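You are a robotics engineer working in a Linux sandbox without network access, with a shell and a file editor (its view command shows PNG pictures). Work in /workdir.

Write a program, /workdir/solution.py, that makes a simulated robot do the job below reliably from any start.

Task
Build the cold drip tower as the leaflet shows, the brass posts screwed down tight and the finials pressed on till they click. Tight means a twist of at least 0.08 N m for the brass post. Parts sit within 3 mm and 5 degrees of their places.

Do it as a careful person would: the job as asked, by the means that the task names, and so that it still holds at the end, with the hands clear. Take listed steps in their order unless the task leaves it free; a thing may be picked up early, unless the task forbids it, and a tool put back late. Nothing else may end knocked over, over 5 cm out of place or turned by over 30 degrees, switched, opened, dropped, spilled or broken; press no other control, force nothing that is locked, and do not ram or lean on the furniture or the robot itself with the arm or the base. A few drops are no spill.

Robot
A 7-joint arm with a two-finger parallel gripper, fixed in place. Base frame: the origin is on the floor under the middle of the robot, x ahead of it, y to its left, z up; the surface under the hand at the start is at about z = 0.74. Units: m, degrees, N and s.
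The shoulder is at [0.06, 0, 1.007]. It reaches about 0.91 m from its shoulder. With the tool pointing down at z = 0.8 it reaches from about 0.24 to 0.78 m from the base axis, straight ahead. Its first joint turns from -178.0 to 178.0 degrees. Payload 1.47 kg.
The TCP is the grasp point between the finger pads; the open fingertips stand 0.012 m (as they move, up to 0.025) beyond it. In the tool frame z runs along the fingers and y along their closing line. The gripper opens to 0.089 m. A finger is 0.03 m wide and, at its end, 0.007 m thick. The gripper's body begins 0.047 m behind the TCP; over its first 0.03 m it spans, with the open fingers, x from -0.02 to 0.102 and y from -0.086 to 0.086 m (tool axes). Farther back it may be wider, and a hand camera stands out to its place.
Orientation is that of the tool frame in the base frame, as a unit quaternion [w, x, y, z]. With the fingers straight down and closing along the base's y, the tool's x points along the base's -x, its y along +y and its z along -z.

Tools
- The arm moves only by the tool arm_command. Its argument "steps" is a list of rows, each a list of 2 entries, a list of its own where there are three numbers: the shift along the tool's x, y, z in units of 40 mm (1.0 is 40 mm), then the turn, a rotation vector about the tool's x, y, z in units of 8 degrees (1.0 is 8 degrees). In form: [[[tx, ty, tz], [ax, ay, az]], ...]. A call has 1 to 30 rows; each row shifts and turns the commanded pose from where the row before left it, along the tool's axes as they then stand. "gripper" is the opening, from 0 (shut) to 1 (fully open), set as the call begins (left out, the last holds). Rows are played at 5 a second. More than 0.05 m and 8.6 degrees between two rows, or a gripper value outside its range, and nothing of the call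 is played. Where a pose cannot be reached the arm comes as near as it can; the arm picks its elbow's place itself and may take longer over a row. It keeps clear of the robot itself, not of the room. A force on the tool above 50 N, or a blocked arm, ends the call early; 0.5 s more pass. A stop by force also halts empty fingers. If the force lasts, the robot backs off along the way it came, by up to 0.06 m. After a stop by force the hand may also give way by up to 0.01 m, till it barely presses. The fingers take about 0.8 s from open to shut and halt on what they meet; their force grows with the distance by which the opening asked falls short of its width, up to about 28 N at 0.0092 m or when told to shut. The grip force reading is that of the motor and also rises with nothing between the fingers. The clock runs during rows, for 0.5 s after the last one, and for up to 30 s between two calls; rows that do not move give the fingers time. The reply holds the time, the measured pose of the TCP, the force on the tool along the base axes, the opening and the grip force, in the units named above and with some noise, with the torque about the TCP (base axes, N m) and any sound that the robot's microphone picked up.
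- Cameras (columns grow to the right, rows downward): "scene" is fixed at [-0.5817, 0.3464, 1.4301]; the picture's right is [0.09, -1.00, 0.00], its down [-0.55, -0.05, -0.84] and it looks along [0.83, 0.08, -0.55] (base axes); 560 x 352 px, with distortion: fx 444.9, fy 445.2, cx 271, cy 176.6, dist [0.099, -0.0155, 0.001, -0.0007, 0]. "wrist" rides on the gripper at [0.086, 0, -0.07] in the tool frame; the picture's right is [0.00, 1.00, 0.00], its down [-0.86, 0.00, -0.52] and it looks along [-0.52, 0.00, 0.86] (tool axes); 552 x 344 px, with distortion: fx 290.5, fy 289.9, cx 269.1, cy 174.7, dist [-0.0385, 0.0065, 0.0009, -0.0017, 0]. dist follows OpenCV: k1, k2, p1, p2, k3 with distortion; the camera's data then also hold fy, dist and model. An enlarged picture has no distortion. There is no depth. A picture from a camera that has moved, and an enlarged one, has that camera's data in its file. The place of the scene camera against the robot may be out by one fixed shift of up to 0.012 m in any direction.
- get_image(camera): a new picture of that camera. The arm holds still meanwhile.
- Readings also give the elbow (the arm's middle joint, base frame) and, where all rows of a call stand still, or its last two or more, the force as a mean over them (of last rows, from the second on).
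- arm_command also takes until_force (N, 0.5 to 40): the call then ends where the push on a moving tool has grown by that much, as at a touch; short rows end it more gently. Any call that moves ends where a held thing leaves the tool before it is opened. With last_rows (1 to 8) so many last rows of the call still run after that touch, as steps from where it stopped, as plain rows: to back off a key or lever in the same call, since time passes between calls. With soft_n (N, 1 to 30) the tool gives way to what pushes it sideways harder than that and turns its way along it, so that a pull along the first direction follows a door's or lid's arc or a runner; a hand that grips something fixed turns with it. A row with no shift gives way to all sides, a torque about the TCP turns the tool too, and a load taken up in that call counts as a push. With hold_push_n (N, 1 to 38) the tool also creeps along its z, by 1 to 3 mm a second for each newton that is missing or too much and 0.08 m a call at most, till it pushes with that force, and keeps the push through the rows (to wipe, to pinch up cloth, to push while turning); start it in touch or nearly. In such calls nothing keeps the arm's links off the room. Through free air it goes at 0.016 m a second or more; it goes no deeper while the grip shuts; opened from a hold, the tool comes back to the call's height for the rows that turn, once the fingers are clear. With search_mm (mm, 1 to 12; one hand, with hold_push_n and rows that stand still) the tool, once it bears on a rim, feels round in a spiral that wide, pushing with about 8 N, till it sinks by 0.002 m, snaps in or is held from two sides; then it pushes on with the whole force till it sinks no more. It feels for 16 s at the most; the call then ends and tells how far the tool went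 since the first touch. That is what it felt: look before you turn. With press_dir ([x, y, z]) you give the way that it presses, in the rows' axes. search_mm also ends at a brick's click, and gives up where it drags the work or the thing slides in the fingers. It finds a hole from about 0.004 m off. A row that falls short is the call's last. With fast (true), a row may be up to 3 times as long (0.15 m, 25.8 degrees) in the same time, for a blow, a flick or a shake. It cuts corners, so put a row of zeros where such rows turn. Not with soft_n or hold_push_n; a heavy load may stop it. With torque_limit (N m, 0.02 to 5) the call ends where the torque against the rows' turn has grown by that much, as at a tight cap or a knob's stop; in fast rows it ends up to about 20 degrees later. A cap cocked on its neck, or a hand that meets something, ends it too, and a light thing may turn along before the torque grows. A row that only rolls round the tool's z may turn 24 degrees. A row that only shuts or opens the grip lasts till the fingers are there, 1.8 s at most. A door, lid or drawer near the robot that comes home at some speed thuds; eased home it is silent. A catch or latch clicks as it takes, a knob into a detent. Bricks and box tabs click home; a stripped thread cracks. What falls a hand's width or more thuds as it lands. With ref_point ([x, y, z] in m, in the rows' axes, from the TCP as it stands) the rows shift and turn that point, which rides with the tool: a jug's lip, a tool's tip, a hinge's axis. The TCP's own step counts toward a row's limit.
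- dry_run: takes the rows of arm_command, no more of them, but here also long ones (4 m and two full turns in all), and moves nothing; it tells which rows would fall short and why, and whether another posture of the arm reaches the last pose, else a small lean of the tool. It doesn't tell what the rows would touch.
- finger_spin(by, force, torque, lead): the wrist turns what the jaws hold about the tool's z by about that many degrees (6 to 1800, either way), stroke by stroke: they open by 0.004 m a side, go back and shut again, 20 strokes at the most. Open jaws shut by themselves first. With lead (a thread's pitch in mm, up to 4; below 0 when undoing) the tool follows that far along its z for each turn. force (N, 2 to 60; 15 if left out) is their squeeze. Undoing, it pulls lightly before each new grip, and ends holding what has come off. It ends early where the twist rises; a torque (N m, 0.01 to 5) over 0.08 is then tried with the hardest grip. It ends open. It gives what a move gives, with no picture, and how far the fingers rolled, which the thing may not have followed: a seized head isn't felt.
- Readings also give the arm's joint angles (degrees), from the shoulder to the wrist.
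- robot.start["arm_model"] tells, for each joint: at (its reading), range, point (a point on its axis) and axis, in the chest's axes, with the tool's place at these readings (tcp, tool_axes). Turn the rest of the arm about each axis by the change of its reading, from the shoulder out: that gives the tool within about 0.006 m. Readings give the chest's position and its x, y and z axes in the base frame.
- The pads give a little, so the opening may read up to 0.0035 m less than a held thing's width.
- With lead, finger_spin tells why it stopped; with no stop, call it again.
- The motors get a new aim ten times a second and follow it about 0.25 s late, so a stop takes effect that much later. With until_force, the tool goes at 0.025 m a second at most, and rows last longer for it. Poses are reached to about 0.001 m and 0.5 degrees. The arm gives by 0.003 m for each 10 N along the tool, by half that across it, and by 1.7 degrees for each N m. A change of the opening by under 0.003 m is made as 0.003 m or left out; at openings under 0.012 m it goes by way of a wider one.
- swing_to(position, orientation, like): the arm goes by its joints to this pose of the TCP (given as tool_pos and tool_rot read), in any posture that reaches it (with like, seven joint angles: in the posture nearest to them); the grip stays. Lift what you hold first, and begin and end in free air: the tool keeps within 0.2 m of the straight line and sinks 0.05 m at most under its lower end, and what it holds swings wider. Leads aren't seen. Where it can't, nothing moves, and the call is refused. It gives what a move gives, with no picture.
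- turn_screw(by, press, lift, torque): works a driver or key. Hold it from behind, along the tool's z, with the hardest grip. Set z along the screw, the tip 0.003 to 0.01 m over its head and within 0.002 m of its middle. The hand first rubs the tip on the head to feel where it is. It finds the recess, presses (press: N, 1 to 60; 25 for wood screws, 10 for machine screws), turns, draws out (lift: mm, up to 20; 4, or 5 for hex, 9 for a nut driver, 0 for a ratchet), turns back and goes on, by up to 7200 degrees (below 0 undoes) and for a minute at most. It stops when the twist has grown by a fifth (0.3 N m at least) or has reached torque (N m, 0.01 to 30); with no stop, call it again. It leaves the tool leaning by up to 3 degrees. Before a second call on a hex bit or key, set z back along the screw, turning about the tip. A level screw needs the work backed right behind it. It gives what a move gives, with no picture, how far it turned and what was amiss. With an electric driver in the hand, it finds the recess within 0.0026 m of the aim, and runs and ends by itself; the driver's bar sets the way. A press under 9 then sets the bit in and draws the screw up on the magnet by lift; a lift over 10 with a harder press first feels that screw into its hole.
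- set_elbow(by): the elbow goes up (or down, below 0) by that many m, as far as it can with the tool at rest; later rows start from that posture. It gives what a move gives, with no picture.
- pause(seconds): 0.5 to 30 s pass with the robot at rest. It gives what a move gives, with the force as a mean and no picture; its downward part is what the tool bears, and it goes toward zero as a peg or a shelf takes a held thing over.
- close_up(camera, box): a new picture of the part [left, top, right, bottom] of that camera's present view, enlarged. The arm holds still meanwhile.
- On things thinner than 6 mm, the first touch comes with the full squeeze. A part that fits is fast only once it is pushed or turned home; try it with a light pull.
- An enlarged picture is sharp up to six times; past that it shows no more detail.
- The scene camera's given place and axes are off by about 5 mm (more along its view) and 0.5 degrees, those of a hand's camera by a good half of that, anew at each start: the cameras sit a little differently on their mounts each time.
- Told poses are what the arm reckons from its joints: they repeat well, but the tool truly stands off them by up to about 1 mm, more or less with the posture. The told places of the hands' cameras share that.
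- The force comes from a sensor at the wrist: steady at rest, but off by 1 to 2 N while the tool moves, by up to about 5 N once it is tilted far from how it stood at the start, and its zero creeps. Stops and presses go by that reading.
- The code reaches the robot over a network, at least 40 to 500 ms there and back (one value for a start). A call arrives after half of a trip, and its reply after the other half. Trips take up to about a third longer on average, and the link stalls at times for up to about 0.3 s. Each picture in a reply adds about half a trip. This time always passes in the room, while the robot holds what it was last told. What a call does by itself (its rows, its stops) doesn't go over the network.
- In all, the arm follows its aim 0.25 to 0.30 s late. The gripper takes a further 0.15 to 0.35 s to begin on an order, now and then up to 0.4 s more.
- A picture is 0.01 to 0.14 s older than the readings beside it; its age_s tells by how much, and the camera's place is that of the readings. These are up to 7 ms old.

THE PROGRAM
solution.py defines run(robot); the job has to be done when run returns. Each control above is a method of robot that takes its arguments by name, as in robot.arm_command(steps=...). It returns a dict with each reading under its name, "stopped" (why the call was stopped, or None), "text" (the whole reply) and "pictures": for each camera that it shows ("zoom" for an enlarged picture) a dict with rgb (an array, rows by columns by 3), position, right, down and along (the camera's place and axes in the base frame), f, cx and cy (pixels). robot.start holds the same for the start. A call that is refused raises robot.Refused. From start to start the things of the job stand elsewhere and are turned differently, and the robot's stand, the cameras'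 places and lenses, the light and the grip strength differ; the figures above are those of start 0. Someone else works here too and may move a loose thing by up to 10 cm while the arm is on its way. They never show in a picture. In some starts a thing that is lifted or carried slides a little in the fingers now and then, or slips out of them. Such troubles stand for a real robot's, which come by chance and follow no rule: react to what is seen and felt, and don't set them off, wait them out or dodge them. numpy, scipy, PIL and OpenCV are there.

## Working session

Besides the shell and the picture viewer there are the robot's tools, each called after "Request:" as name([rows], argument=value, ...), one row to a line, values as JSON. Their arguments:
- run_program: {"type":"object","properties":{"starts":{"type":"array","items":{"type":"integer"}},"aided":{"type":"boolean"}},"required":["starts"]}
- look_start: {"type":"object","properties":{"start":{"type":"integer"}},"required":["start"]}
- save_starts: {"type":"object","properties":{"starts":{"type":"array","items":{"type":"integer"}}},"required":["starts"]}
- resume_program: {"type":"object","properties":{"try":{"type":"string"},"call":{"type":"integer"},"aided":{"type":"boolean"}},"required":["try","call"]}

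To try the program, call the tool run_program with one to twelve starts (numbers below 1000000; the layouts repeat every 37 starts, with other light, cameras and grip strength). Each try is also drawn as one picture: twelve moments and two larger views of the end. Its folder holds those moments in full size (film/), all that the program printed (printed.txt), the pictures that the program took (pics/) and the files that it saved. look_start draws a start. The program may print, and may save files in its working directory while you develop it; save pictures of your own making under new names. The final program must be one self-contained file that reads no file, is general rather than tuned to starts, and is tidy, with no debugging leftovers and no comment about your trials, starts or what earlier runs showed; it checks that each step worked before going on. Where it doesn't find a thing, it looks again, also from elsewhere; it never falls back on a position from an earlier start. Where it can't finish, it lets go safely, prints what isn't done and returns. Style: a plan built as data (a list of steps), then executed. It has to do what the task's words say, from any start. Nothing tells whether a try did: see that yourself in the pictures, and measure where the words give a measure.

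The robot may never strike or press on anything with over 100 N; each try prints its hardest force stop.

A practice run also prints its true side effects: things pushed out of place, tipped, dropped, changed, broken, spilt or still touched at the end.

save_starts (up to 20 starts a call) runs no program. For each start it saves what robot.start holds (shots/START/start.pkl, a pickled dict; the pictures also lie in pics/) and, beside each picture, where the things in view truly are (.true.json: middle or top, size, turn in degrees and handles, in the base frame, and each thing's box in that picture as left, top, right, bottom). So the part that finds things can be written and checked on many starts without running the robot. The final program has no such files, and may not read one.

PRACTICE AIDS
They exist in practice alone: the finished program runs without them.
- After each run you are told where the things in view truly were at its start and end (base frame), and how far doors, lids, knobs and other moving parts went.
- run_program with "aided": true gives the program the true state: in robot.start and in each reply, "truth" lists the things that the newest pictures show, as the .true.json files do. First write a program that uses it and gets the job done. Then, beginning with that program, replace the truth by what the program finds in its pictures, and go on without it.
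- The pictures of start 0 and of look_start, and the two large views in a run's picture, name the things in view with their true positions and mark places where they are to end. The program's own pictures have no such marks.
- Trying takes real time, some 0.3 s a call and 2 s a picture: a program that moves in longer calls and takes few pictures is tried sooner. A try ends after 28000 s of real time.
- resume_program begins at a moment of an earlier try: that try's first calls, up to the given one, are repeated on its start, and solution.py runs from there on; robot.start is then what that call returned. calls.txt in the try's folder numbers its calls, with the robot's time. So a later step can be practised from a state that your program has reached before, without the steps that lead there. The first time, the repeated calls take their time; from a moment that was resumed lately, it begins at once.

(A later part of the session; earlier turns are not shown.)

```bash
cd /workdir && cat src/d_*.py src/e_*.py
```

```text
# ---------------------------------------------------------------- the arm and the room round it

class Trouble(Exception):
    """Something did not go as meant; the step may be tried again."""


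class Arm:
    """The arm's kinematics, for postures with the elbow up and the joints well within their ranges."""
    LOWEST = np.array([-170, -55, 0, 24, -110, 12, -180])
    HIGHEST = np.array([170, 100, 0, 158, 110, 155, 180])
    ROLL_LIMIT = 162

    def __init__(self, start):
        model, chest = start["arm_model"], np.array(start["chest axes"]).T
        self.at = np.array(model["at"])
        self.points = np.array(model["point"]) @ chest.T + start["chest position"]
        self.axes = unit(np.array(model["axis"]) @ chest.T)
        self.tcp = chest @ model["tcp"] + start["chest position"]
        self.tool_axes = Rotation.from_matrix(chest @ np.array(model["tool_axes"]).T).as_matrix()
        self.foot = np.r_[self.points[0, :2], TABLE]

    def forward(self, joints):
        """For each set of joint angles: the tool's pose, a point on each joint's axis, and those axes."""
        rotation, offset = np.tile(np.eye(3), (len(joints), 1, 1)), np.zeros((len(joints), 3))
        points, axes = [], []
        for point, axis, change in zip(self.points, self.axes, np.radians(joints - self.at).T[..., None, None]):
            points.append(rotation @ point + offset)
            axes.append(rotation @ axis)
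            skew = np.cross(np.eye(3), axis)
            rotation = rotation @ (np.eye(3) + np.sin(change) * skew + (1 - np.cos(change)) * (skew @ skew))
            offset = points[-1] - rotation @ point
        tools = np.tile(np.eye(4), (len(joints), 1, 1))
        tools[:, :3, :3], tools[:, :3, 3] = rotation @ self.tool_axes, rotation @ self.tcp + offset
        return tools, np.stack(points, 1), np.stack(axes, 1)

    def solve(self, tools):
        """Joint angles for the tool's poses, and whether they reach them (whatever the last joint's range)."""
        place, way, used = tools[:, :3, 3], tools[:, :3, 2], [0, 1, 3, 4, 5]
        wrist = place - 0.2 * way - self.foot
        joints = np.tile([0.0, 15, 0, 100, 0, 65, 0], (len(tools), 1))
        joints[:, 0] = np.degrees(np.arctan2(wrist[:, 1], wrist[:, 0]))
        for _ in range(16):
            now, points, axes = self.forward(joints)
            error = np.hstack([place - now[:, :3, 3], 0.3 * (way - now[:, :3, 2])])
            if np.abs(error).max(initial=0) < 1e-4:
                break
            slope = np.concatenate([np.cross(axes, now[:, None, :3, 3] - points),
                                    0.3 * np.cross(axes, now[:, None, :3, 2])], 2)[:, used]
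            step = np.linalg.solve(slope @ slope.transpose(0, 2, 1) + 1e-4 * np.eye(5), slope @ error[..., None])
            joints[:, used] += np.degrees(step / np.maximum(1, np.abs(step).max(1, keepdims=True) / 0.4))[..., 0]
            joints = joints.clip(self.LOWEST, self.HIGHEST)
        along_x, along_y, _ = np.einsum("nij,ni->jn", now[:, :3, :3], tools[:, :3, 0])
        joints[:, 6] = np.degrees(np.arctan2(along_y, along_x))
        return joints, norm(error) < 0.001

    def forearm(self, joints):
        """Balls (x, y, z, radius) that fill the forearm and the wrist."""
        _, points, axes = self.forward(joints)
        centres = [points[:, 4] - back * axes[:, 4] for back in np.arange(0.05, 0.36, 0.05)]
        centres += [points[:, 5] + side * axes[:, 5] for side in (-0.035, 0.035)]
        return np.dstack([np.stack(centres, 1), np.full((len(joints), len(centres)), 0.065)])


def hand_balls(opening):
    """Balls (x, y, z, radius) that fill the hand, in the tool frame."""
    rim = [(0, -40), (0, -32), (0, -24), (0, -16), (0, -8), (0, 0), (3.5, 0), (7.2, 0), (8, -7), (8, -14), (13, -19),
           (13, -27), (14, -36)]
    pads = finger_sections(opening, np.array(rim) * MM, 5).reshape(-1, 3)
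    half, tip = opening / 2 / MM, fingertip(opening) / MM
    quarter = [(6, half + 13, tip - 48, 13), (6, half + 22, tip - 60, 13), (0, 38 + 0.72 * half, -68, 19),
               (10, 8, -59, 14), (10, 25, -59, 14), (10, 42, -59, 14), (0, 25, -85, 33), (0, 15, -120, 42)]
    balls = [(x * a, y * b, z, r) for x, y, z, r in quarter for a in (-1, 1) for b in (-1, 1)]
    balls += [(0, 0, -160, 48), (0, 0, -200, 52), (0, 0, -245, 56), (0, 0, -280, 50), (62, 0, -98, 16)]
    balls += [(x, y, z, r) for x, z, r in ((88, -78, 25), (-47, -82, 21), (-47, -108, 21)) for y in (-7, 7)]
    return np.vstack([np.pad(pads, ((0, 0), (0, 1))), np.unique(balls, axis=0) * MM])


def gaps(arm, tools, balls, obstacles):
    """For each pose of the tool: its joint angles, whether it is reached, and the gaps to the table and obstacles."""
    joints, reached = arm.solve(tools)
    forearm = arm.forearm(joints)
    centres = np.hstack([carry(tools, balls[:, :3]), forearm[..., :3]])
    radii = np.hstack([np.tile(balls[:, 3], (len(tools), 1)), forearm[..., 3]])
    columns = [(centres[..., 2] - radii).min(1) - TABLE]
    for obstacle in [Thing("robot", shift(arm.foot)), *obstacles]:
        distances = norm(centres - obstacle.middle) - obstacle.shape.size / 2 - radii
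        near = distances < 0.04
        distances[near] = obstacle.distance(centres[near]) - radii[near]
        columns.append(distances.min(1))
    return joints, reached, np.column_stack(columns)


def paced(path, stride):
    """Poses along a path, one row apart, closer together at its ends."""
    path = np.array(path)
    rotations = Rotation.from_matrix(path[:, :3, :3])
    turned = np.degrees((rotations[:-1].inv() * rotations[1:]).magnitude())
    marks = np.r_[0, np.cumsum(np.maximum(norm(np.diff(path[:, :3, 3], axis=0)) / stride, turned / 8) + 1e-6)]
    sizes = np.r_[0.5, np.ones(int(marks[-1])), 0.5] if marks[-1] > 0.3 else np.ones(1)
    at = (np.cumsum(sizes) / sizes.sum() * marks[-1]).clip(0, marks[-1])
    poses = np.array([shift([np.interp(mark, marks, path[:, i, 3]) for i in range(3)]) for mark in at])
    poses[:, :3, :3] = Slerp(marks, rotations)(at).as_matrix()
    return list(poses)


def route(arm, start, joints, goal, balls, obstacles, floor):
    """Three legs (up, across, down) as low as the obstacles allow, with the joints turning evenly; or None."""
    (last,), (reached,) = arm.solve(goal[None])
    if not reached or abs(last[6]) > arm.ROLL_LIMIT + 8:
        return None
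    path = arm.forward(np.linspace(joints, last, 3 + int(np.abs(last - joints) @ [9, 9, 3, 9, 4, 4, 2] / 20)))[0]
    path[0], path[-1] = start, goal
    needed = np.r_[start[2, 3], np.full(len(path) - 2, min(start[2, 3], goal[2, 3])), goal[2, 3]]
    for _ in range(30):
        arch = np.minimum(np.maximum.accumulate(needed), np.maximum.accumulate(needed[::-1])[::-1])
        path[:, 2, 3] = np.maximum(needed, uniform_filter1d(maximum_filter1d(arch, 3), 3))
        _, reached, gap = gaps(arm, path, balls, obstacles)
        short = np.maximum(floor - gap[:, 0], 0.02 * (gap[:, 2:] < 0.02).any(1))
        if short.max() < 0.001:
            clear = reached[1:].all() and gap[1:, 1].min() > 0
            return [[start, path[0]], path, [path[-1], goal]] if clear else None
        needed = np.where(short > 0, path[:, 2, 3] + short, needed)
    return None


class Hand:
    """The robot's controls and its latest readings."""
    STILL = [[0, 0, 0], [0, 0, 0]]

    def __init__(self, robot):
        self.robot, self.reading = robot, robot.start
        self.arm = Arm(robot.start)
        self.lens = robot.start["pictures"]["wrist"]
        self.camera = inverse(self.tool) @ camera_pose(self.lens)
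        self.mount, self.asked = np.eye(4), None

    def call(self, control, **arguments):
        try:
            reply = getattr(self.robot, control)(**arguments)
        except self.robot.Refused as refusal:
            raise Trouble(f"{control} was refused: {refusal}") from None
        self.reading = {**self.reading, **reply}
        self.calls = getattr(self, 'calls', 0) + 1  #DEV
        if 'heard' in reply['text']: log('   HEARD', reply.get('heard'), control)  #DEV
        return reply

    @property
    def tool(self):
        pose = shift(self.reading["tool_pos"])
        pose[:3, :3] = Rotation.from_quat(self.reading["tool_rot"], scalar_first=True).as_matrix()
        return pose

    @property
    def opening(self):
        return self.reading["opening"]

    @property
    def joints(self):
        return np.array(self.reading["joint angles"])

    def rows(self, poses):
        return [[((after[:3, 3] - before[:3, 3]) @ before[:3, :3] / 0.04).tolist(),
                 (rotation_vector(before, after) / 8).tolist()] for before, after in zip([self.tool, *poses], poses)]

    def follow(self, legs, stride=0.045, **options):
        """Plays the legs and waits for the arm to settle; stops at the first call that ends early."""
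        rows = self.rows([pose for leg in legs for pose in paced(leg, stride)]) + [self.STILL] * 2
        for first in range(0, len(rows), 30):
            reply = self.call("arm_command", steps=rows[first:first + 30], **options)
            if reply["stopped"]:
                break
        return reply

    def grip(self, opening):
        if opening != self.asked:
            self.call("arm_command", steps=[self.STILL] * 4, gripper=min(1.0, opening / WIDEST))
            self.asked = opening

    def raise_elbow(self):
        elbow = self.arm.forward(self.arm.solve(self.tool[None])[0])[1][0, 3]
        if norm(elbow - self.reading["elbow"]) > 0.035:
            self.call("set_elbow", by=0.3)

    def picture(self, middle=(0.5, 0.5), share=1.0):
        """An undistorted picture of that share of the wrist camera's view."""
        size = np.array(self.lens["rgb"].shape[1::-1]) - 1
        share = np.clip(share, 1 / 6, 1)
        low = np.clip(np.subtract(middle, share / 2), 0, 1 - share)
        box = [int(edge) for edge in np.r_[low * size, (low + share) * size]]
        return self.call("close_up", camera="wrist", box=box)["pictures"]["zoom"]

    def view(self, things, margin=0.012):
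        """A view enlarged on the things."""
        camera = self.tool @ self.camera
        local = (np.vstack([thing.skin for thing in things]) - camera[:3, 3]) @ camera[:3, :3]
        corners = np.vstack([(local[:, :2] + side) / local[:, 2:].clip(0.02) for side in (-margin, margin)])
        pixels = corners * self.lens["f"] + [self.lens["cx"], self.lens["cy"]]
        shares = (pixels / self.lens["rgb"].shape[1::-1]).clip(0, 1)
        picture = self.picture((shares.min(0) + shares.max(0)) / 2, np.ptp(shares, axis=0).max())
        return View(picture, self.tool, self.opening, self.mount)

    def wide_view(self):
        """All that the camera sees, in double detail."""
        whole, tiles = self.picture(), [self.picture(corner, 0.53) for corner in product((0, 1), (0, 1))]
        return View(stitched(whole, tiles), self.tool, self.opening, self.mount)

    def looking(self, point, azimuth, slant, distance):
        """The tool's pose that puts the camera that far from the point, looking at it."""
        camera = shift(point) @ turn(Z, azimuth) @ turn(Y, slant) @ shift(distance * Z) @ turn(unit(X - Y), 180)
        return camera @ inverse(self.camera)


# ---------------------------------------------------------------- choosing how to hold a part

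# A grip, in mm: where on the part the fingers close (along the frame's y), the width there, how far the
# fingertips pass that place, how much wider they open, and what it costs to choose it.
Grip = namedtuple("Grip", "frame width bite spare cost", defaults=[11, 0])


def at(height, out=0):
    return shift(np.array([out, 0, height]) * MM)


YOKE_GRIPS = [Grip(at(7, 47), 26, 4), Grip(at(7, 47) @ turn(Z, 180), 26, 4)]
GRIPS = {
    "brass post": [Grip(at(73), 18, 10)],
    "black post": [Grip(at(90), 18, 10)],
    "walnut yoke": YOKE_GRIPS,
    "maple yoke": YOKE_GRIPS,
    "flask": [Grip(at(67.5), 40, 4.5), Grip(at(36), 56, 10, cost=0.5)],
    "brew cylinder": [Grip(at(56), 54, 11)],
    "sieve": [Grip(at(40), 54, 4)],
    "spreader": [Grip(at(13.5), 48, 4)],
    "finial": [Grip(at(19), 21, 6), Grip(at(14.5) @ turn(X, 90), 29, 4, 8, 2), Grip(at(19), 21, 2, 5.5, 8)],
    "valve": [Grip(at(36), 38, 4.5)],
    "water cylinder": [Grip(at(56), 58, 11)],
    "lid": [Grip(at(22), 20, 6), Grip(at(10), 58, 3.5, cost=0.5)],
}
BACK_OFF = 0.07


@dataclass(eq=False)
class Hold:
    """The tool's pose in a part's frame; the pinch in the tool's frame; the opening on the part, and round it."""
    pose: np.ndarray
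    pinch: np.ndarray
    width: float
    wide: float
    cost: float

    @classmethod
    def of(cls, grip, lean=0, aside=0):
        width, bite = grip.width * MM, grip.bite * MM * max(0.7, abs(np.cos(np.radians(lean))))
        pinch = shift([-aside * MM, 0, fingertip(width) - bite])
        pose = grip.frame @ turn(Y, lean) @ turn(X, 180) @ inverse(pinch)
        end_on = abs(np.cos(np.radians(angle(pose[:3, :3] @ (Z - X), Z)))) ** 8
        return cls(pose, pinch, width, width + grip.spare * MM, grip.cost + 0.06 * abs(aside) + 2 * end_on)

    @cached_property
    def balls(self):
        return np.vstack([hand_balls(self.width), hand_balls(self.wide)])


@cache
def holds(kind):
    """All holds in which nothing but the pads touches the part."""
    found = []
    for grip, lean, aside in product(GRIPS[kind], range(-180, 180, 15), (0, -10, 10)):
        hold, balls = Hold.of(grip, lean, aside), hand_balls(grip.width * MM)
        if (SHAPES[kind].distance(carry(hold.pose, balls[:, :3])) - balls[:, 3]).min() > -0.0008:
            found.append(hold)
    return found


def twins(thing):
    """The poses that look like the thing's; for a lying thing, the first has its y axis level."""
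    pose = thing.pose
    if not thing.shape.period and abs(pose[2, 2]) < 0.999:
        pose = pose @ turn(Z, np.degrees(np.arctan2(pose[2, 1], pose[2, 0])))
    return np.array([pose @ turn(Z, spin) for spin in range(0, 360, thing.shape.period or 10)])


def shortfall(values, enough):
    return ((1 - values / enough).clip(0) ** 2).sum(-1)


def tilt_cost(tools):
    return (angle(tools[:, :3, 2], -Z) / 35) ** 2


Way = namedtuple("Way", "cost hold source grasp target release")


class Planner:
    """Finds holds that are within reach and clear of all other things, both where a part is and where it goes."""

    def __init__(self, arm, things):
        self.arm, self.things = arm, things
        self.station = cache(self.station)

    def costs(self, tools, hold, thing):
        """The cost of each pose of the tool, with the ways to it and from it; infinite where one is blocked."""
        obstacles = [other for other in self.things if other is not thing]
        backs = [shift(-share * BACK_OFF * Z) for share in (0.3, 0.65, 1)]
        paths = [tools @ back for back in backs] + [shift(rise * Z) @ tools for rise in (0.015, 0.04, 0.08, 0.14)]
        paths += [shift(rise * Z) @ paths[2] for rise in (0.04, 0.09)]
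        costs, free = np.full(len(tools), np.inf), np.arange(len(tools))
        for poses in (tools[None], np.array([tools, *paths])):
            count = len(poses)
            joints, reached, gap = gaps(self.arm, poses[:, free].reshape(-1, 4, 4), hold.balls, obstacles)
            joints, gap = joints.reshape(count, len(free), 7), gap.reshape(count, len(free), -1).min(0)
            room = np.minimum(joints - Arm.LOWEST, Arm.HIGHEST - joints).min(0)
            good = reached.reshape(count, -1).all(0) & (gap.min(1) > 0.0003) & (room[:, 6] > 180 - Arm.ROLL_LIMIT)
            values = (4 * shortfall(gap[:, :1], 0.003) + 3 * shortfall(gap[:, 1:], 0.012)
                      + 2 * shortfall(room[:, [0, 1, 3, 4, 5]], 15) + 0.5 * (joints[0, :, 6] / 160) ** 2)[good]
            free = free[good]
            if not len(free):
                return costs
        costs[free] = values + tilt_cost(tools[free])
        return costs

    def station(self, thing, hold):
        """The cost and the tool's pose of the best way to have the thing in that hold (None: it is in the hand)."""
        if thing is None:
            return 0, None
        tools = twins(thing) @ hold.pose
        tools = tools[tools[:, 2, 2] < 0.3]
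        costs = self.costs(tools, hold, thing) if len(tools) else [np.inf]
        best = np.argmin(costs)
        return costs[best], tools[best] if np.isfinite(costs[best]) else None

    def transfer(self, sources, choice, targets):
        """The best way from one of the sources to one of the targets in one of the holds, or None."""
        def least(things, hold):
            return min(0 if thing is None else tilt_cost(twins(thing) @ hold.pose).min() for thing in things)

        best = Way(np.inf, *[None] * 5)
        bounds = {hold: hold.cost + least(sources, hold) + least(targets, hold) for hold in choice if targets}
        for hold in sorted(bounds, key=bounds.get):
            if bounds[hold] > best.cost:
                break
            target = min(targets, key=lambda thing: self.station(thing, hold)[0])
            cost, release = self.station(target, hold)
            for source in sources if release is not None else ():
                more, grasp = self.station(source, hold)
                if hold.cost + cost + more < best.cost:
                    best = Way(hold.cost + cost + more, hold, source, grasp, target, release)
        return best if best.hold else None

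    def way(self, sources, choice, goal, parkings):
        """The way to the goal, or else to a parking place from which the part can be taken on in another hold."""
        if way := self.transfer(sources, choice, [goal]):
            return way
        choice = [hold for hold in choice if any(self.station(source, hold)[0] < np.inf for source in sources)]
        targets = [goal]
        for _ in range(2):
            places = parkings[:]
            while way := self.transfer(sources, choice, places):
                if self.transfer([way.target], holds(goal.kind), targets):
                    return way
                places.remove(way.target)
            targets = [place for place in parkings if choice and self.transfer([place], holds(goal.kind), [goal])]
        raise Trouble(f"there is no room to take the {goal.kind} to its place")

    def parkings(self, kind, top):
        """Poses in which a part could rest at the roomiest places of the table."""
        spots = grid(top.corners.min(0), top.corners.max(0), 0.02, TABLE + 0.01)
        room = np.min([2 * top.inset(spots), *(thing.distance(spots) - 0.15 * thing.shape.height
                                               for thing in self.things)], axis=0)
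        room = room.clip(None, 0.09) - 0.3 * np.abs(norm(spots - self.arm.foot) - 0.47)
        shape, places = SHAPES[kind], []
        for _ in range(2):
            spot = spots[room.argmax()] - 0.01 * Z
            room[norm(spots - spot) < 0.15] = -1
            places += [Thing(kind, shift(spot) @ turn(Z, yaw) @ shape.resting(tilt))
                       for tilt in shape.stable_tilts[kind == "valve":] for yaw in shape.yaws(tilt, 45)]
        return [place for place in places if not any(overlap(place, thing) for thing in self.things)]
```

```bash
cd /workdir && cat src/f_*.py
```

```text
# ---------------------------------------------------------------- the plan

# Lengths in mm: the height of the part's foot in the finished tower, how far it slides over or into the part
# that it goes onto, and how far it may still stand proud after the step.
Step = namedtuple("Step", "action kind corner height onto depth proud", defaults=[0])
PLAN = [
    *(step for corner in range(3) for step in (Step("put", "brass post", corner, 24, "base", 13, 8),
                                               Step("screw", "brass post", corner, 24, "base", 13))),
    Step("put", "flask", None, 24, "base", 6),
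    Step("put", "walnut yoke", None, 112, "brass post", 23),
    Step("put", "brew cylinder", None, 110, "walnut yoke", 14),
    Step("put", "sieve", None, 144.5, "brew cylinder", 34),
    Step("put", "spreader", None, 179.5, "sieve", 8),
    *(Step("put", "black post", corner, 124, "brass post", 11) for corner in range(3)),
    Step("put", "maple yoke", None, 229, "black post", 23),
    *(step for corner in range(3) for step in (Step("put", "finial", corner, 241, "black post", 11, 5),
                                               Step("press", "finial", corner, 241, "black post", 11))),
    Step("put", "valve", None, 211, "maple yoke", 30),
    Step("put", "water cylinder", None, 250, "valve", 10),
    Step("put", "lid", None, 312, "water cylinder", 6),
]
ATTEMPTS = 10
TIGHT = 0.12
TOUCH = 5

# Rings of views round the robot: radius, azimuths, slant, distance.
SURVEY = [(0.64, np.linspace(-66, 106, 8), -10, 0.43), (0.25, np.linspace(95, -55, 6), 22, 0.5)]
# Views of the base that show how the camera sits on its mount: azimuth, slant, distance, shift to the side.
CALIBRATION = [(145, 50, 0.3, 0.05), (-145, 8, 0.28, -0.05), (-120, 31, 0.25, 0.07), (-60, 31, 0.35, -0.12),
               (0, 31, 0.25, -0.05), (60, 31, 0.35, 0.12), (120, 31, 0.25, 0)]
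# Rounds of a search: the least agreement, and whether things are taken to stand as usual, to lie, or to lean.
CLEAR_ROUNDS = [(0.7, 0), (0.55, 0), (0.55, 1)]
LAST_ROUNDS = [(SEEN, 1), (SEEN, 2), (0.45, 0)]


def describe(step):
    return f"{step.action} the {step.kind}" + ("" if step.corner is None else f" at corner {step.corner + 1}")


class Blocked(Trouble):
    """The hand can't get there; nothing has moved."""


class Workplace:
    """What stands where and what the hand holds; moves and looks that keep this up to date."""

    def __init__(self, robot):
        self.hand = Hand(robot)
        self.arm = self.hand.arm
        self.things, self.done = [], {}
        self.faults = self.surveys = 0
        self.top = self.held = self.hold = self.taken = self.doubt = self.refuge = None

    @property
    def base(self):
        for thing in self.things:
            if thing.kind == "base":
                return thing
        raise Trouble("the base isn't found")

    @property
    def tower(self):
        return [self.base, *dict.fromkeys(self.done.values())]

    def loose(self, kind):
        return [thing for thing in self.things if thing.kind == kind and thing not in self.done.values()]

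    def lacking(self, kind):
        return KINDS[kind].count - sum(thing.kind == kind for thing in [*self.things, self.held] if thing)

    def besides(self, *things):
        return [thing for thing in [*self.things, self.held] if thing and thing not in things]

    def forget(self, thing):
        self.things.remove(thing)
        self.done = {step: part for step, part in self.done.items() if part is not thing}

    def bearing(self, point):
        return np.degrees(np.arctan2(*(point - self.arm.foot)[1::-1]))

    def surprise(self, point, words):
        """The trouble to raise when things near the point need a new look."""
        self.doubt = np.r_[point[:2], TABLE]
        return Trouble(words)

    # ---- moving

    def check_grip(self):
        if self.held:
            self.held.pose = self.hand.tool @ inverse(self.hold.pose)
            if self.hand.opening < self.hold.width - 0.007:
                lost, self.held = self.held, None
                log('   LOST', lost.kind, lost.middle, 'foot', round(lost.skin[:, 2].min() - TABLE, 3), 'inset', round(self.top.inset(lost.middle), 3), 'from tower', round(norm((lost.middle - self.base.middle)[:2]), 3), 'opening', self.hand.opening)  #DEV
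                raise self.surprise(lost.middle, f"the {lost.kind} slipped out of the fingers")

    def move(self, legs, **options):
        stopped = self.hand.follow(legs, **options)["stopped"]
        self.check_grip()
        if stopped:
            raise self.surprise(self.hand.tool[:3, 3], f"the arm was stopped ({stopped})")

    def slide(self, goal, stride=0.02):
        """Goes straight to the goal and makes sure that it is there."""
        for enough in (0.0005, 0.0008, 0.002, 0.003):
            miss = max(norm(self.hand.tool[:3, 3] - goal[:3, 3]), 0.001 * norm(rotation_vector(self.hand.tool, goal)))
            if miss < enough:
                return
            if enough > 0.001:
                log('   slide miss', round(miss, 4), self.hand.joints)  #DEV
                self.hand.raise_elbow()
            self.move([[self.hand.tool, goal]], stride=stride)
        raise Trouble("the arm fell short")

    def feel(self, goal, force, stride=0.004):
        """Goes toward the goal till it meets that force; returns how far short of it the tool has stayed."""
        way = unit(goal[:3, 3] - self.hand.tool[:3, 3])
        self.hand.follow([[self.hand.tool, goal]], stride, until_force=force)
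        self.check_grip()
        return (goal[:3, 3] - self.hand.tool[:3, 3]) @ way

    def withdraw(self):
        """Goes back the way it came, if the hand is among things."""
        if self.refuge is not None:
            refuge, self.refuge = self.refuge, None
            self.move([[self.hand.tool, refuge]], stride=0.012)

    def hazard(self, legs):
        """How much could go wrong if the held part fell on the way: from high up, near the edge, onto the tower."""
        tools = np.array([pose for leg in legs for pose in paced(leg, 0.01)])
        places = (tools @ inverse(self.hold.pose))[:, :3, 3]
        over = norm((places - self.base.middle)[:, :2]) < 0.11
        return ((places[:, 2] - TABLE + 0.02) * (1 + 8 * np.exp(-self.top.inset(places) / 0.05) + 2 * over)).sum()

    def carrying_route(self, goal):
        """The least hazardous way for the held part: direct, or low to some place beside the tower first."""
        start, arm = self.hand.tool, self.arm
        load = carry(inverse(self.hold.pose), self.held.shape.skin)
        balls = np.vstack([hand_balls(self.hand.opening), np.pad(load, ((0, 0), (0, 1)))])
        floor = 0.09 if any(map(self.lacking, KINDS)) else 0.025
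        routes = [route(arm, start, self.hand.joints, goal, balls, self.things, floor)]
        for azimuth in range(0, 360, 45) if goal[2, 3] > start[2, 3] + 0.08 else ():
            spot = self.base.middle + 0.18 * turn(Z, azimuth)[:3, 0]
            via = shift(spot - carry(goal, load).mean(0) + 0.04 * Z) @ goal
            if first := route(arm, start, self.hand.joints, via, balls, self.things, floor):
                via = first[1][-1]
                second = route(arm, via, arm.solve(via[None])[0][0], goal, balls, self.things, floor)
                routes.append(second and first[:2] + second)
        return min(filter(None, routes), key=self.hazard, default=None)

    def travel(self, goal, opening=0.0):
        """Goes to the goal over all that stands in the way; an empty hand takes that opening."""
        self.withdraw()
        hand = self.hand
        balls = hand_balls(hand.opening if self.held else opening)
        column = np.array([shift(rise * Z) @ goal for rise in (0, 0.03, 0.06)])
        if gaps(self.arm, column, balls, self.things)[2].min() < 0:
            raise Blocked("there is no room for the hand")
        legs = self.carrying_route(goal) if self.held else route(
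            self.arm, hand.tool, hand.joints, goal, np.vstack([balls, hand_balls(hand.opening)]), self.things,
            0.16 if self.loose("leaflet") else 0.27)
        if legs is None:
            raise Blocked("there is no free way for the hand")
        if self.held: log('   carry', len(legs), round(self.hazard(legs), 2))  #DEV
        hand.raise_elbow()
        self.move(legs[:-1], stride=0.03 if self.held else 0.045)
        hand.raise_elbow()
        if not self.held:
            hand.grip(opening)
        self.move([[hand.tool, goal]], stride=0.03)

    # ---- looking

    def wide_view(self):
        view = self.hand.wide_view()
        return view.without([self.held]) if self.held else view

    def views_from(self, choices, take):
        """A view from the first free pose of each choice."""
        views = []
        for poses in choices:
            for pose in poses:
                try:
                    self.travel(pose)
                except Blocked:
                    continue
                views.append(take())
                break
        return views

    def survey(self, offset):
        return self.views_from(
            ([self.hand.looking(self.arm.foot + radius * turn(Z, azimuth)[:3, 0], azimuth, slant, distance + more)
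              for more in (0, 0.06, 0.12)]
             for radius, azimuths, slant, distance in SURVEY for azimuth in azimuths + offset), self.wide_view)

    def views_round(self, point, slants, take):
        return self.views_from(
            ([self.hand.looking(point, self.bearing(point) + share * azimuth, slant, distance) @ shift(-0.04 * X)
              for share, slant, distance in product((1, 1.4, 0.5), slants, (0.32, 0.4, 0.48))]
             for azimuth in (-110, 0, 110)), take)

    def calibrate(self):
        """Finds the camera's true place on the hand, and with it the base's studs."""
        base, hand = self.base, self.hand
        views = self.views_from(
            ([hand.looking(base.middle, self.bearing(base.middle) + azimuth, slant * share, distance) @ shift(side * Y)
              for share in (1, 0.6)] for azimuth, slant, distance, side in CALIBRATION),
            lambda: hand.view([base], 0.02))
        for reaches in ((8, 6, 4, 3, 2), (2, 1.5, 1, 0.8, 0.6)):
            hand.mount = hand.mount @ fit([base], views, freedom((5, 5, 0), (0, 0, 5)), reaches=reaches,
                                          mount_spread=freedom((4, 4, 4), (0.5, 0.5, 0.5)))
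            base.pose = max((base.pose @ turn(Z, yaw) for yaw in range(-60, 60, 3)),
                            key=lambda pose: agreement(Thing("base", pose), views)[0])
        log('calibrated', len(views), agreement(base, views), hand.mount[:3, 3] * 1000, rotation_vector(np.eye(4), hand.mount))  #DEV
        if len(views) < 3 or agreement(base, views)[0] < 0.7:
            self.things.remove(base)
            hand.mount = np.eye(4)
            raise Trouble("the base isn't seen clearly")

    def search(self, kinds, views, centre, radius, rounds):
        """Adds the lacking things that the views show."""
        for (least, oddness), kind in product(rounds, kinds):
            if self.lacking(kind) and not (oddness and (SHAPES[kind].period or kind == "cup")):
                tilts = [USUAL_TILTS.get(kind, [0]), SHAPES[kind].stable_tilts, range(12, 180, 12)][oddness]
                rises = (-0.024, -0.012, 0, 0.01) if oddness == 2 else (0,)
                search = Search(kind, views, self.top, self.things)
                self.things += search.find(centre, radius, tilts, self.lacking(kind), least, rises)
                log(' search', kind, least, oddness, self.lacking(kind), [round(float(v), 2) for v, _ in search.matches[:6]])  #DEV

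    def begin(self):
        for offset in (0, 12, -6):
            views = self.survey(offset)
            self.top, self.things = Tabletop(views), []
            self.search(["base", "leaflet"], views, self.arm.foot, 0.95, CLEAR_ROUNDS + LAST_ROUNDS)
            try:
                self.calibrate()
            except Trouble as trouble:
                print(f"Looking again: {trouble}.")
                continue
            for view in views:
                view.pose = view.told @ self.hand.mount
            for leaflet in self.loose("leaflet"):
                fit([leaflet], views, LEVEL)
            self.search(KINDS, views, self.arm.foot, 0.95, CLEAR_ROUNDS + LAST_ROUNDS)
            dump('survey', views, self)  #DEV
            return
        raise Trouble("the base isn't found")

    def confirm(self, thing, views):
        """Whether the views show a loose thing about where it was; its pose is brought up to date."""
        trial = copy(thing)
        value = settle(trial, views, self.besides(thing), 4, 0.3)
        log('   confirm', thing.kind, round(value, 2), (trial.middle - thing.middle) * 1000)  #DEV
        if value > FAINT:
            thing.pose = trial.pose
        return value > FAINT

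    def follow_tower(self, views):
        """Brings the place of the base, and of all that is built on it, up to date."""
        tower, others = self.tower, self.besides(*self.tower)

        def moved(pose):
            return [Thing(thing.kind, pose @ inverse(tower[0].pose) @ thing.pose) for thing in tower]

        def likeness(pose):
            parts = moved(pose)
            return np.mean([agreement(part, views, parts + others, slack=0.002)[0] for part in parts[:4]])

        trial = moved(tower[0].pose)
        fit(trial, views, LEVEL, others)
        if likeness(trial[0].pose) < SEEN:
            for base in Search("base", views, self.top, others).find(tower[0].middle, 0.15, [0], 1, FAINT):
                place = shift(base.middle - tower[0].middle) @ tower[0].pose
                trial = moved(max((place @ turn(Z, yaw) for yaw in range(-60, 60, 3)), key=likeness))
                fit(trial, views, LEVEL, others)
        log('   tower', round(likeness(trial[0].pose), 2), (trial[0].middle - self.base.middle) * 1000, rotation_vector(self.base.pose, trial[0].pose))  #DEV
        if likeness(trial[0].pose) > SEEN:
            for thing, seen in zip(tower, trial):
                thing.pose = seen.pose

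    def check_things(self, views):
        """Forgets the things that the views should show and don't."""
        if in_sight(self.base, views, []) > 1.5:
            self.follow_tower(views)
        for thing in self.besides(self.held, self.base):
            if in_sight(thing, views, self.besides(thing)) > 1.2:
                if thing in self.done.values():
                    there = agreement(thing, views, self.things, slack=0.002)[0] > GONE
                    log('   built', thing.kind, agreement(thing, views, self.things, slack=0.002))  #DEV
                else:
                    there = self.confirm(thing, views)
                if not there:
                    self.forget(thing)
```

```bash
cd /workdir && cat src/g_*.py src/h_*.py; cat dev/hooks.py; cat dev/ed.py dev/lg.sh build.sh
```

```text
class Job(Workplace):
    """The actions of the plan, and what to do when one of them goes wrong."""

    def goal(self, step):
        corner = np.eye(4) if step.corner is None else CORNERS[step.corner]
        return Thing(step.kind, self.base.pose @ corner @ shift(step.height * MM * Z))

    def part(self, step):
        """The part that an earlier step has put where this one works."""
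        return next(part for put, part in self.done.items() if (put.kind, put.corner) == (step.kind, step.corner))

    def in_place(self, thing, step):
        goal = self.goal(step)
        off = (thing.pose[:3, 3] - goal.pose[:3, 3]) / MM
        turned = min(angle(thing.pose[:3, 0], twin[:3, 0]) for twin in twins(goal)) if goal.shape.period else 0
        return (norm(off[:2]) < 3 and -3.5 < off[2] < step.proud + 3
                and max(turned, angle(thing.pose[:3, 2], Z)) < 4 + step.proud)

    # ---- close looks

    def sighting(self, step, views, others):
        """The part as the views show it at or over its place, or None."""
        part = self.goal(step)
        rises = np.outer(np.arange(-2, step.depth + 6), MM * Z)
        values = agreement(part, views, others, rises, 0.0015) - 3 * norm(rises)
        part.pose = shift(rises[values.argmax()]) @ part.pose
        fit([part], views, freedom((0.7, 0.7, 2), (1.5, 1.5, 1.5)), others)
        value = agreement(part, views, others)[0]
        log('   sighting', step.kind, round(value, 2), (part.pose[:3, 3] - self.goal(step).pose[:3, 3]) * 1000, round(angle(part.pose[:3, 2], Z), 1))  #DEV
        return part if value > (FAINT if self.in_place(part, step) else 0.55) else None

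    def check_part(self, step, part):
        """Withdraws and makes sure that the part has stayed in its place."""
        self.withdraw()
        view = self.hand.view([part])
        seen = self.sighting(step, [view], self.besides(part))
        show(f'check', view, [seen or part], self)  #DEV
        if not (seen and self.in_place(seen, step)):
            raise self.surprise(part.middle, f"the {step.kind} isn't seen in its place")
        part.pose = shift(seen.pose[:3, 3] - part.pose[:3, 3]) @ part.pose

    def seat(self, step):
        """The part's place, corrected by a close look at the tower there."""
        goal, tower = self.goal(step), self.tower
        under = [thing for thing in tower if thing.kind == step.onto and norm((thing.middle - goal.middle)[:2]) < 0.02]
        for thing in under:
            goal.pose[:2, 3] = (goal.pose[:2, 3] + thing.pose[:2, 3]) / 2
        view = self.hand.view([goal], 0.025)
        seen = [copy(thing) for thing in tower]
        others = self.besides(*tower)
        fit(seen, [view], freedom((1.5, 1.5, 0), (0, 0, 0.7)), others)
        values = [agreement(thing, [view], others + seen, fewest=0.2)[0] for thing in seen]
        goal.pose = seen[0].pose @ inverse(tower[0].pose) @ goal.pose
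        log('   seat', np.sort(values)[:-4:-1], (goal.middle - self.goal(step).middle) * 1000)  #DEV
        show('seat', view, seen, self, others + seen)  #DEV
        if max(values) < SEEN:
            raise self.surprise(self.base.middle, "the tower isn't seen where it was")
        return goal

    def measure_hold(self):
        """Brings the hold up to date, if the part is seen clearly in the fingers."""
        tool, (hold, first) = self.hand.tool, self.taken
        part = Thing(self.held.kind, tool @ inverse(hold.pose))
        view = self.hand.view([part], 0.02)
        downs = -np.linspace(tool[2, :3], first[2, :3], 1 + int(angle(tool[2, :3], first[2, :3]) / 20))
        seen, value = slid(part, view, tool @ hold.pinch, unit(downs * (X + Z)) @ tool[:3, :3].T)
        log('   in hand', round(value, 2), (seen.middle - part.middle) * 1000, Rotation.from_matrix(tool[:3, :3].T @ seen.pose[:3, :3] @ part.pose[:3, :3].T @ tool[:3, :3]).as_rotvec(degrees=True).round(1))  #DEV
        self.held = part; show('hand', view, [seen], self, [])  #DEV
        if value > FAINT:
            self.hold = replace(hold, pose=inverse(seen.pose) @ tool)
        self.check_grip()

    def release_pose(self, target):
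        """The tool's pose, turned least from the present one, that has the held part as the target is."""
        poses = twins(target)
        if not target.shape.period:
            lean = Rotation.align_vectors(target.pose[:3, 2], self.held.pose[:3, 2])[0].as_matrix()
            poses[:, :3, :3] = lean @ self.held.pose[:3, :3]
        return min(poses @ self.hold.pose, key=lambda tool: norm(rotation_vector(self.hand.tool, tool)))

    # ---- taking and leaving

    def close_in(self, tool):
        hover = tool @ shift(-BACK_OFF * Z)
        self.slide(hover)
        self.refuge = hover
        if self.feel(tool, TOUCH, 0.005) > 0.003:
            raise self.surprise(tool[:3, 3], "the fingers met something on their way")
        self.slide(tool)

    def pick(self, way):
        thing, hold, hand = way.source, way.hold, self.hand
        hover, views = way.grasp @ shift(-BACK_OFF * Z), []
        flat = angle((hover @ hand.camera)[:3, 3] - thing.middle, Z) > 55
        self.travel(shift(0.09 * flat * Z) @ hover, hold.wide)
        if flat:
            views.append(hand.view([thing], 0.02))
            self.slide(hover)
        views.append(hand.view([thing], 0.02))
        found = self.confirm(thing, views) and agreement(thing, views[-1:], self.besides(thing))[0] > FAINT
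        show(f'pick', views[-1], [thing], self)  #DEV
        if not found:
            self.forget(thing)
            raise self.surprise(thing.middle, f"the {thing.kind} isn't seen where it was")
        tools = twins(thing) @ hold.pose
        grasp = min(tools, key=lambda tool: norm(rotation_vector(way.grasp, tool)))
        if np.isinf(Planner(self.arm, self.things).costs(grasp[None], hold, thing)[0]):
            raise Trouble(f"the {thing.kind} needs another hold")
        self.close_in(grasp)
        hand.grip(0)
        log('   gripped', round(hand.opening, 4), hold.width, hand.reading['force'])  #DEV
        if not -0.005 < hand.opening - hold.width < 0.002:
            hand.grip(hold.wide)
            raise self.surprise(thing.middle, f"the fingers didn't close on the {thing.kind} as meant")
        self.forget(thing)
        self.held, self.hold, self.refuge = Thing(thing.kind, hand.tool @ inverse(hold.pose)), hold, None
        self.taken, self.faults = (hold, hand.tool), 0
        self.move([[hand.tool, shift(0.025 * Z) @ hand.tool]], stride=0.006)

    def let_go(self, pose):
        """Opens the fingers; the part is then taken to rest in that pose."""
        part, self.held = Thing(self.held.kind, pose), None
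        self.things.append(part)
        self.hand.grip(self.hold.wide)
        self.refuge = self.hand.tool @ shift(-BACK_OFF * Z)
        return part

    def park(self, target, release):
        self.travel(shift(0.03 * Z) @ release)
        self.measure_hold()
        release = self.release_pose(target)
        self.slide(shift(0.02 * Z) @ release)
        if self.feel(shift(-0.008 * Z) @ release, TOUCH) > 0.014:
            raise self.surprise(target.middle, "something lies where the part was to rest")
        self.let_go(target.pose)
        self.withdraw()

    def set_aside(self):
        """Lays what is held on a free part of the table: at rest if the hold allows it, else as it is held."""
        planner, held = Planner(self.arm, self.things), self.held
        places = planner.parkings(held.kind, self.top)
        lowest = np.r_[held.middle[:2], held.skin[:, 2].min()]
        as_held = [Thing(held.kind, shift(np.r_[place.middle[:2], TABLE + rise] - lowest) @ held.pose)
                   for place in places[:1] + places[-1:] for rise in (0, 0.005)]
        way = planner.transfer([None], [self.hold], places) or planner.transfer([None], [self.hold], as_held)
        if not way:
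            raise Trouble(f"there is no room to lay the {held.kind} down")
        self.park(way.target, way.release)

    def insert(self, step, release):
        hand, over = self.hand, shift((step.depth + 5) * MM * Z)
        self.travel(shift(0.022 * Z) @ over @ release)
        for _ in range(2):
            self.measure_hold()
            goal, planned = self.seat(step), release
            release = self.release_pose(goal)
            self.slide(over @ release, 0.01)
            if norm(release[:3, 3] - planned[:3, 3]) < 0.003:
                break
        self.refuge, beyond = hand.tool, shift(-0.008 * Z) @ release
        proud = self.feel(beyond, TOUCH, 0.003) / MM - 8
        log('   touch', round(proud, 1), (hand.tool[:3, 3] - release[:3, 3]) * 1000, hand.reading['force'], hand.reading['stopped'])  #DEV
        if proud > step.depth - 3 > step.proud:
            hand.call("arm_command", steps=[hand.STILL] * 5, hold_push_n=8, search_mm=4,
                      press_dir=(-hand.tool[2, :3]).tolist())
            self.check_grip()
            proud = (hand.tool[2, 3] - release[2, 3]) / MM
            log('   searched', round(proud, 1), (hand.tool[:3, 3] - release[:3, 3]) * 1000, hand.reading['force'], hand.reading['stopped'])  #DEV
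        for force in (12, 20):
            if step.proud + 1.5 < proud < step.depth - 3:
                proud = self.feel(shift((release[2, 3] - 0.01 - hand.tool[2, 3]) * Z) @ hand.tool, force, 0.003) / MM - 10
                log('   pushed', round(proud, 1), (hand.tool[:3, 3] - release[:3, 3]) * 1000, hand.reading['force'], hand.reading['stopped'])  #DEV
        if not -6 < proud < step.depth - 3:
            raise Trouble(f"the {step.kind} didn't go home")
        return self.let_go(shift(np.clip(proud, 0, step.proud) * MM * Z) @ goal.pose)

    def reach(self, part, hold):
        """Hovers over a part of the tower; returns the tool's pose for that hold."""
        tool = Planner(self.arm, self.things).station(part, hold)[1]
        if tool is None:
            raise self.surprise(part.middle, f"there is no room for the hand at the {part.kind}")
        self.travel(tool @ shift(-BACK_OFF * Z), hold.wide)
        return tool

    # ---- the actions of the plan

    def put(self, step):
        if self.held and (self.faults > 1 or self.held.kind != step.kind):
            self.set_aside()
        for part in self.loose(step.kind):
            if self.in_place(part, step):
                return part
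        for _ in range(3):
            goal, sources = self.goal(step), [None] if self.held else self.loose(step.kind)
            if not sources:
                raise self.surprise(self.base.middle, f"no {step.kind} is found")
            planner = Planner(self.arm, self.things)
            way = planner.way(sources, [self.hold] if self.held else holds(step.kind), goal,
                              planner.parkings(step.kind, self.top))
            log('  way', round(way.cost, 2), 'to goal' if way.target is goal else 'to parking', 'tilts', [t is not None and round(angle(t[:3, 2], -Z)) for t in (way.grasp, way.release)], way.hold.width)  #DEV
            if not self.held:
                self.pick(way)
            if way.target is goal:
                part = self.insert(step, way.release)
                self.check_part(step, part)
                return part
            self.park(way.target, way.release)
        raise Trouble(f"the {step.kind} can't be turned the right way up")

    def screw(self, step):
        post, hold, hand = self.part(step), Hold.of(GRIPS[step.kind][0]), self.hand
        tool = self.reach(post, hold)
        tool[:2, 3] = self.seat(step).middle[:2]
        self.close_in(tool)
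        for _ in range(3):
            reply = hand.call("finger_spin", by=1800, lead=1.25, torque=TIGHT, force=20)
            hand.asked = None
            log('   spin', reply['stopped'], (hand.tool[:3, 3] - tool[:3, 3]) * 1000, reply.get('fingers rolled'))  #DEV
            if tight := "rose to the torque" in reply["text"]:
                break
        hand.grip(hold.wide)
        self.refuge = hand.tool @ shift(-BACK_OFF * Z)
        if not tight:
            raise self.surprise(post.middle, "the post doesn't get tight")
        self.check_part(step, post)
        return post

    def press(self, step):
        finial, hand = self.part(step), self.hand
        tool = self.reach(finial, Hold.of(Grip(at(finial.shape.height / MM + 8), 0, 0, 0)))
        self.close_in(tool)
        if self.feel(shift(-0.016 * Z) @ tool, TOUCH, 0.002) < 0.002:
            raise self.surprise(finial.middle, "the fingertips didn't meet the finial")
        log('   on finial', round((hand.tool[2, 3] - fingertip(0) - self.goal(step).pose[2, 3] - finial.shape.height) * 1000, 1))  #DEV
        for push in ({"steps": [hand.STILL] * 8, "hold_push_n": 24}, {"steps": [hand.STILL] * 8, "hold_push_n": 38},
                     {"steps": [[[0, 0, 0.025], [0, 0, 0]]] * 2 + [hand.STILL] * 3}):
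            reply = hand.call("arm_command", **push)
            log('   pressed', round((hand.tool[2, 3] - fingertip(0) - self.goal(step).pose[2, 3] - finial.shape.height) * 1000, 1), hand.reading['force'])  #DEV
            if norm(reply["force"]) < 12:
                raise self.surprise(finial.middle, "the fingertips slid off the finial")
            if "snap" in reply["text"]:
                break
        self.check_part(step, finial)
        return finial

    # ---- carrying out the plan

    def take_stock(self, step, views, centre, radius):
        """Brings all that the views show up to date; the step's part is also looked for at its place."""
        self.check_things(views)
        goal = self.goal(step)
        if placed := in_sight(goal, views, []) > 1.2:
            for thing in self.things[:]:
                if thing.kind == step.kind and norm(thing.middle - goal.middle) < 0.04:
                    self.forget(thing)
        self.search(KINDS, views, centre, radius, CLEAR_ROUNDS[:1])
        if placed and self.lacking(step.kind) and (part := self.sighting(step, views, self.things)):
            if not any(overlap(part, thing) for thing in self.loose(step.kind)):
                self.things.append(part)
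        self.search(KINDS, views, centre, radius, CLEAR_ROUNDS[1:] + LAST_ROUNDS)
        dump(f'again{self.hand.calls}', views, self, centre=centre)  #DEV

    def look_again(self, step):
        """Looks round the place in doubt and, if the step's part isn't found there, over the whole table."""
        centre, self.doubt, slants = self.doubt, None, (22, 0, -22)
        if norm(centre - self.base.middle) < 0.15:
            centre[2], slants = (TABLE + self.goal(step).middle[2]) / 2, (40, 22, 0)
        self.take_stock(step, self.views_round(centre, slants, self.wide_view), centre, 0.25)
        if self.lacking(step.kind):
            self.surveys += 1
            self.take_stock(step, self.survey(7 * (self.surveys % 3 - 1)), self.arm.foot, 0.95)

    def inspect(self):
        """Looks at the finished tower; a part that has left its place counts as not put."""
        views = self.views_round(self.base.middle + 0.16 * Z, (50, 35, 20), lambda: self.hand.view(self.tower))
        dump('final', views, self)  #DEV
        self.check_things(views)

    def carry_out(self, plan):
        attempts = Counter()
        while step := next((step for step in plan if step not in self.done), None):
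            attempts[step] += 1
            if attempts[step] > ATTEMPTS:
                return
            log('STEP', describe(step), 't', self.hand.reading['t'], 'real', round(time.time() - _T0), 'calls', self.hand.calls)  #DEV
            try:
                self.withdraw()
                if self.doubt is not None:
                    self.look_again(step)
                if all(earlier in self.done for earlier in plan[:plan.index(step)]):
                    self.done[step] = getattr(self, step.action)(step)
                if len(self.done) == len(plan):
                    self.inspect()
            except Trouble as trouble:
                print(f"Trying to {describe(step)}: {trouble}.")
                log('TROUBLE', trouble)  #DEV
                self.faults += 1
            save(self)  #DEV

    def stand_clear(self):
        """Lets go of what is held, on the table or else on what is below, and takes the hand away."""
        with suppress(Trouble):
            if self.held:
                self.set_aside()
        with suppress(Trouble):
            if self.held:
                self.feel(shift((TABLE - self.hand.tool[2, 3]) * Z) @ self.hand.tool, TOUCH)
                self.let_go(self.held.pose)
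            self.withdraw()


def run(robot):
    job = Job(robot)
    try:
        job.begin()
        save(job)  #DEV
        job.carry_out(PLAN)
    except Trouble as trouble:
        print(f"Can't begin: {trouble}.")
    job.stand_clear()
    left = [describe(step) for step in PLAN if step not in job.done]
    print(f"Not done: {'; '.join(left)}." if left else "The tower is built.")
    log('END', left[:1], 'real', round(time.time() - _T0), 'cpu', round(time.process_time()), 'rss', resource.getrusage(resource.RUSAGE_SELF).ru_maxrss // 1024)  #DEV


import pickle, time, resource, os
np.set_printoptions(precision=2, suppress=True, linewidth=200)
_T0 = time.time()
_LOG = open('log.txt', 'w')
_N = [0]
_NAMES = {'amber flask': 'flask', 'steel sieve': 'sieve', 'china spreader': 'spreader', 'drip valve': 'valve', 'walnut lid': 'lid', 'brass finial': 'finial'}
def log(*a): print(*a, file=_LOG, flush=True)
def packview(v): return dict(png=cv2.imencode('.png', v.rgb)[1], f=v.f, centre=v.centre, told=v.told, pose=v.pose, open=np.packbits(v.open))
def dump(name, views, job, **more):
    pickle.dump(dict(views=[packview(v) for v in views], things=[(t.kind, t.pose) for t in job.things], mount=job.hand.mount,
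                     corners=job.top.corners, colour=job.top.colour, start={k: v for k, v in job.hand.robot.start.items() if k != 'pictures'},
                     held=job.held and (job.held.kind, job.held.pose), tool=job.hand.tool, truth=job.hand.reading.get('truth'),
                     done=[(tuple(s), job.things.index(t)) for s, t in job.done.items()], **more), open(f'{name}.pkl', 'wb'))
def show(name, view, things, job, blockers=None):
    _N[0] += 1
    os.makedirs('v', exist_ok=True)
    name = f'v/{_N[0]:03d}_{name}_{things[0].kind.replace(" ", "")}'
    dump(name, [view], job, subject=[(t.kind, t.pose) for t in things])
    m = view.rgb.copy()
    for t in things:
        P, W = contour(t, view.eye, job.besides() if blockers is None else blockers)
        for u in view.project(P)[::2]:
            if np.abs(u).max() < 5000: cv2.circle(m, tuple(np.int32(u * 16)), 8, (255, 0, 255), -1, cv2.LINE_AA, 4)
        near = [k for k in job.hand.reading.get('truth') or [] if _NAMES.get(k['name'], k['name']) == t.kind and 'centre' in k]
        if near and name.count('seat') == 0:
            k = min(near, key=lambda k: norm(k['centre'] - t.middle))
            log('      truth-est', name, (k['centre'] - t.middle) * 1000, 'tilt', k.get('tilt'), round(angle(t.pose[:3, 2], Z), 1))
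    cv2.imwrite(name + '.jpg', m[..., ::-1])
def save(job):
    os.makedirs('s', exist_ok=True)
    pickle.dump(dict(things=[(t.kind, t.pose) for t in job.things], mount=job.hand.mount, corners=job.top.corners, colour=job.top.colour,
                     held=job.held and (job.held.kind, job.held.pose), hold=job.hold and (job.hold.pose, job.hold.pinch, job.hold.width, job.hold.wide, 0), first=job.taken and job.taken[1], doubt=job.doubt, refuge=job.refuge,
                     start=job.hand.robot.start, calls=job.hand.calls,
                     done=[(tuple(s), job.things.index(t)) for s, t in job.done.items()]), open(f's/{job.hand.calls}.pkl', 'wb'))
def restore(robot, path):
    d = pickle.load(open(path, 'rb'))
    now = robot.start
    class R:
        start, Refused = d['start'], robot.Refused
        def __getattr__(s, k): return getattr(robot, k)
    job = Job(R())
    job.hand.reading = {**d['start'], **now}
    job.hand.mount, job.hand.calls = d['mount'], d['calls']
    job.top = Tabletop.__new__(Tabletop); job.top.corners, job.top.colour = d['corners'], d['colour']
    job.things = [Thing(k, p) for k, p in d['things']]
    job.done = {Step(*s): job.things[i] for s, i in d['done']}
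    job.held, job.hold, job.doubt, job.refuge = d['held'] and Thing(*d['held']), d['hold'] and Hold(*d['hold']), d['doubt'], d['refuge']
    job.taken = job.hold, d['first']
    job.hand.call('pause', seconds=0.5)
    return job
import re
def sub(f,a,b):
    f='/workdir/src/'+[x for x in __import__('os').listdir('/workdir/src') if x.startswith(f) and x.endswith('.py')][0]
    s=open(f).read(); assert s.count(a)==1,(f,a,s.count(a)); open(f,'w').write(s.replace(a,b))
def between(f,a,b,new):
    """replace from the start of a up to (not including) b"""
    f='/workdir/src/'+[x for x in __import__('os').listdir('/workdir/src') if x.startswith(f) and x.endswith('.py')][0]
    s=open(f).read(); assert s.count(a)==1,(f,a,s.count(a)); i=s.index(a); j=s.index(b,i+1) if b else len(s); open(f,'w').write(s[:i]+new+s[j:])
#!/bin/bash
# lg.sh RUN [from-pattern] [n]
grep -v "^ search\|slide miss\|^joint\|^elbow\|^chest\|^strokes\|^stopped\|^fing\|^open\|^ft_\|truth-est" /workdir/runs/$1/log.txt | sed -n "/${2:-.}/,\$p" | sed 's/stopped in row [0-9]*: the force on the tool changed.*/F/; s/  */ /g; s/0000000[0-9]*//' | cut -c1-190 | head -${3:-60}
#!/bin/bash
# usage: build.sh [dev files...]   (no args: final)
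cd /workdir
if [ $# -eq 0 ]; then cat src/*.py | grep -v '#DEV' > solution.py; else cat src/*.py dev/hooks.py "$@" > solution.py; fi
python3 -m py_compile solution.py && wc -l solution.py
```

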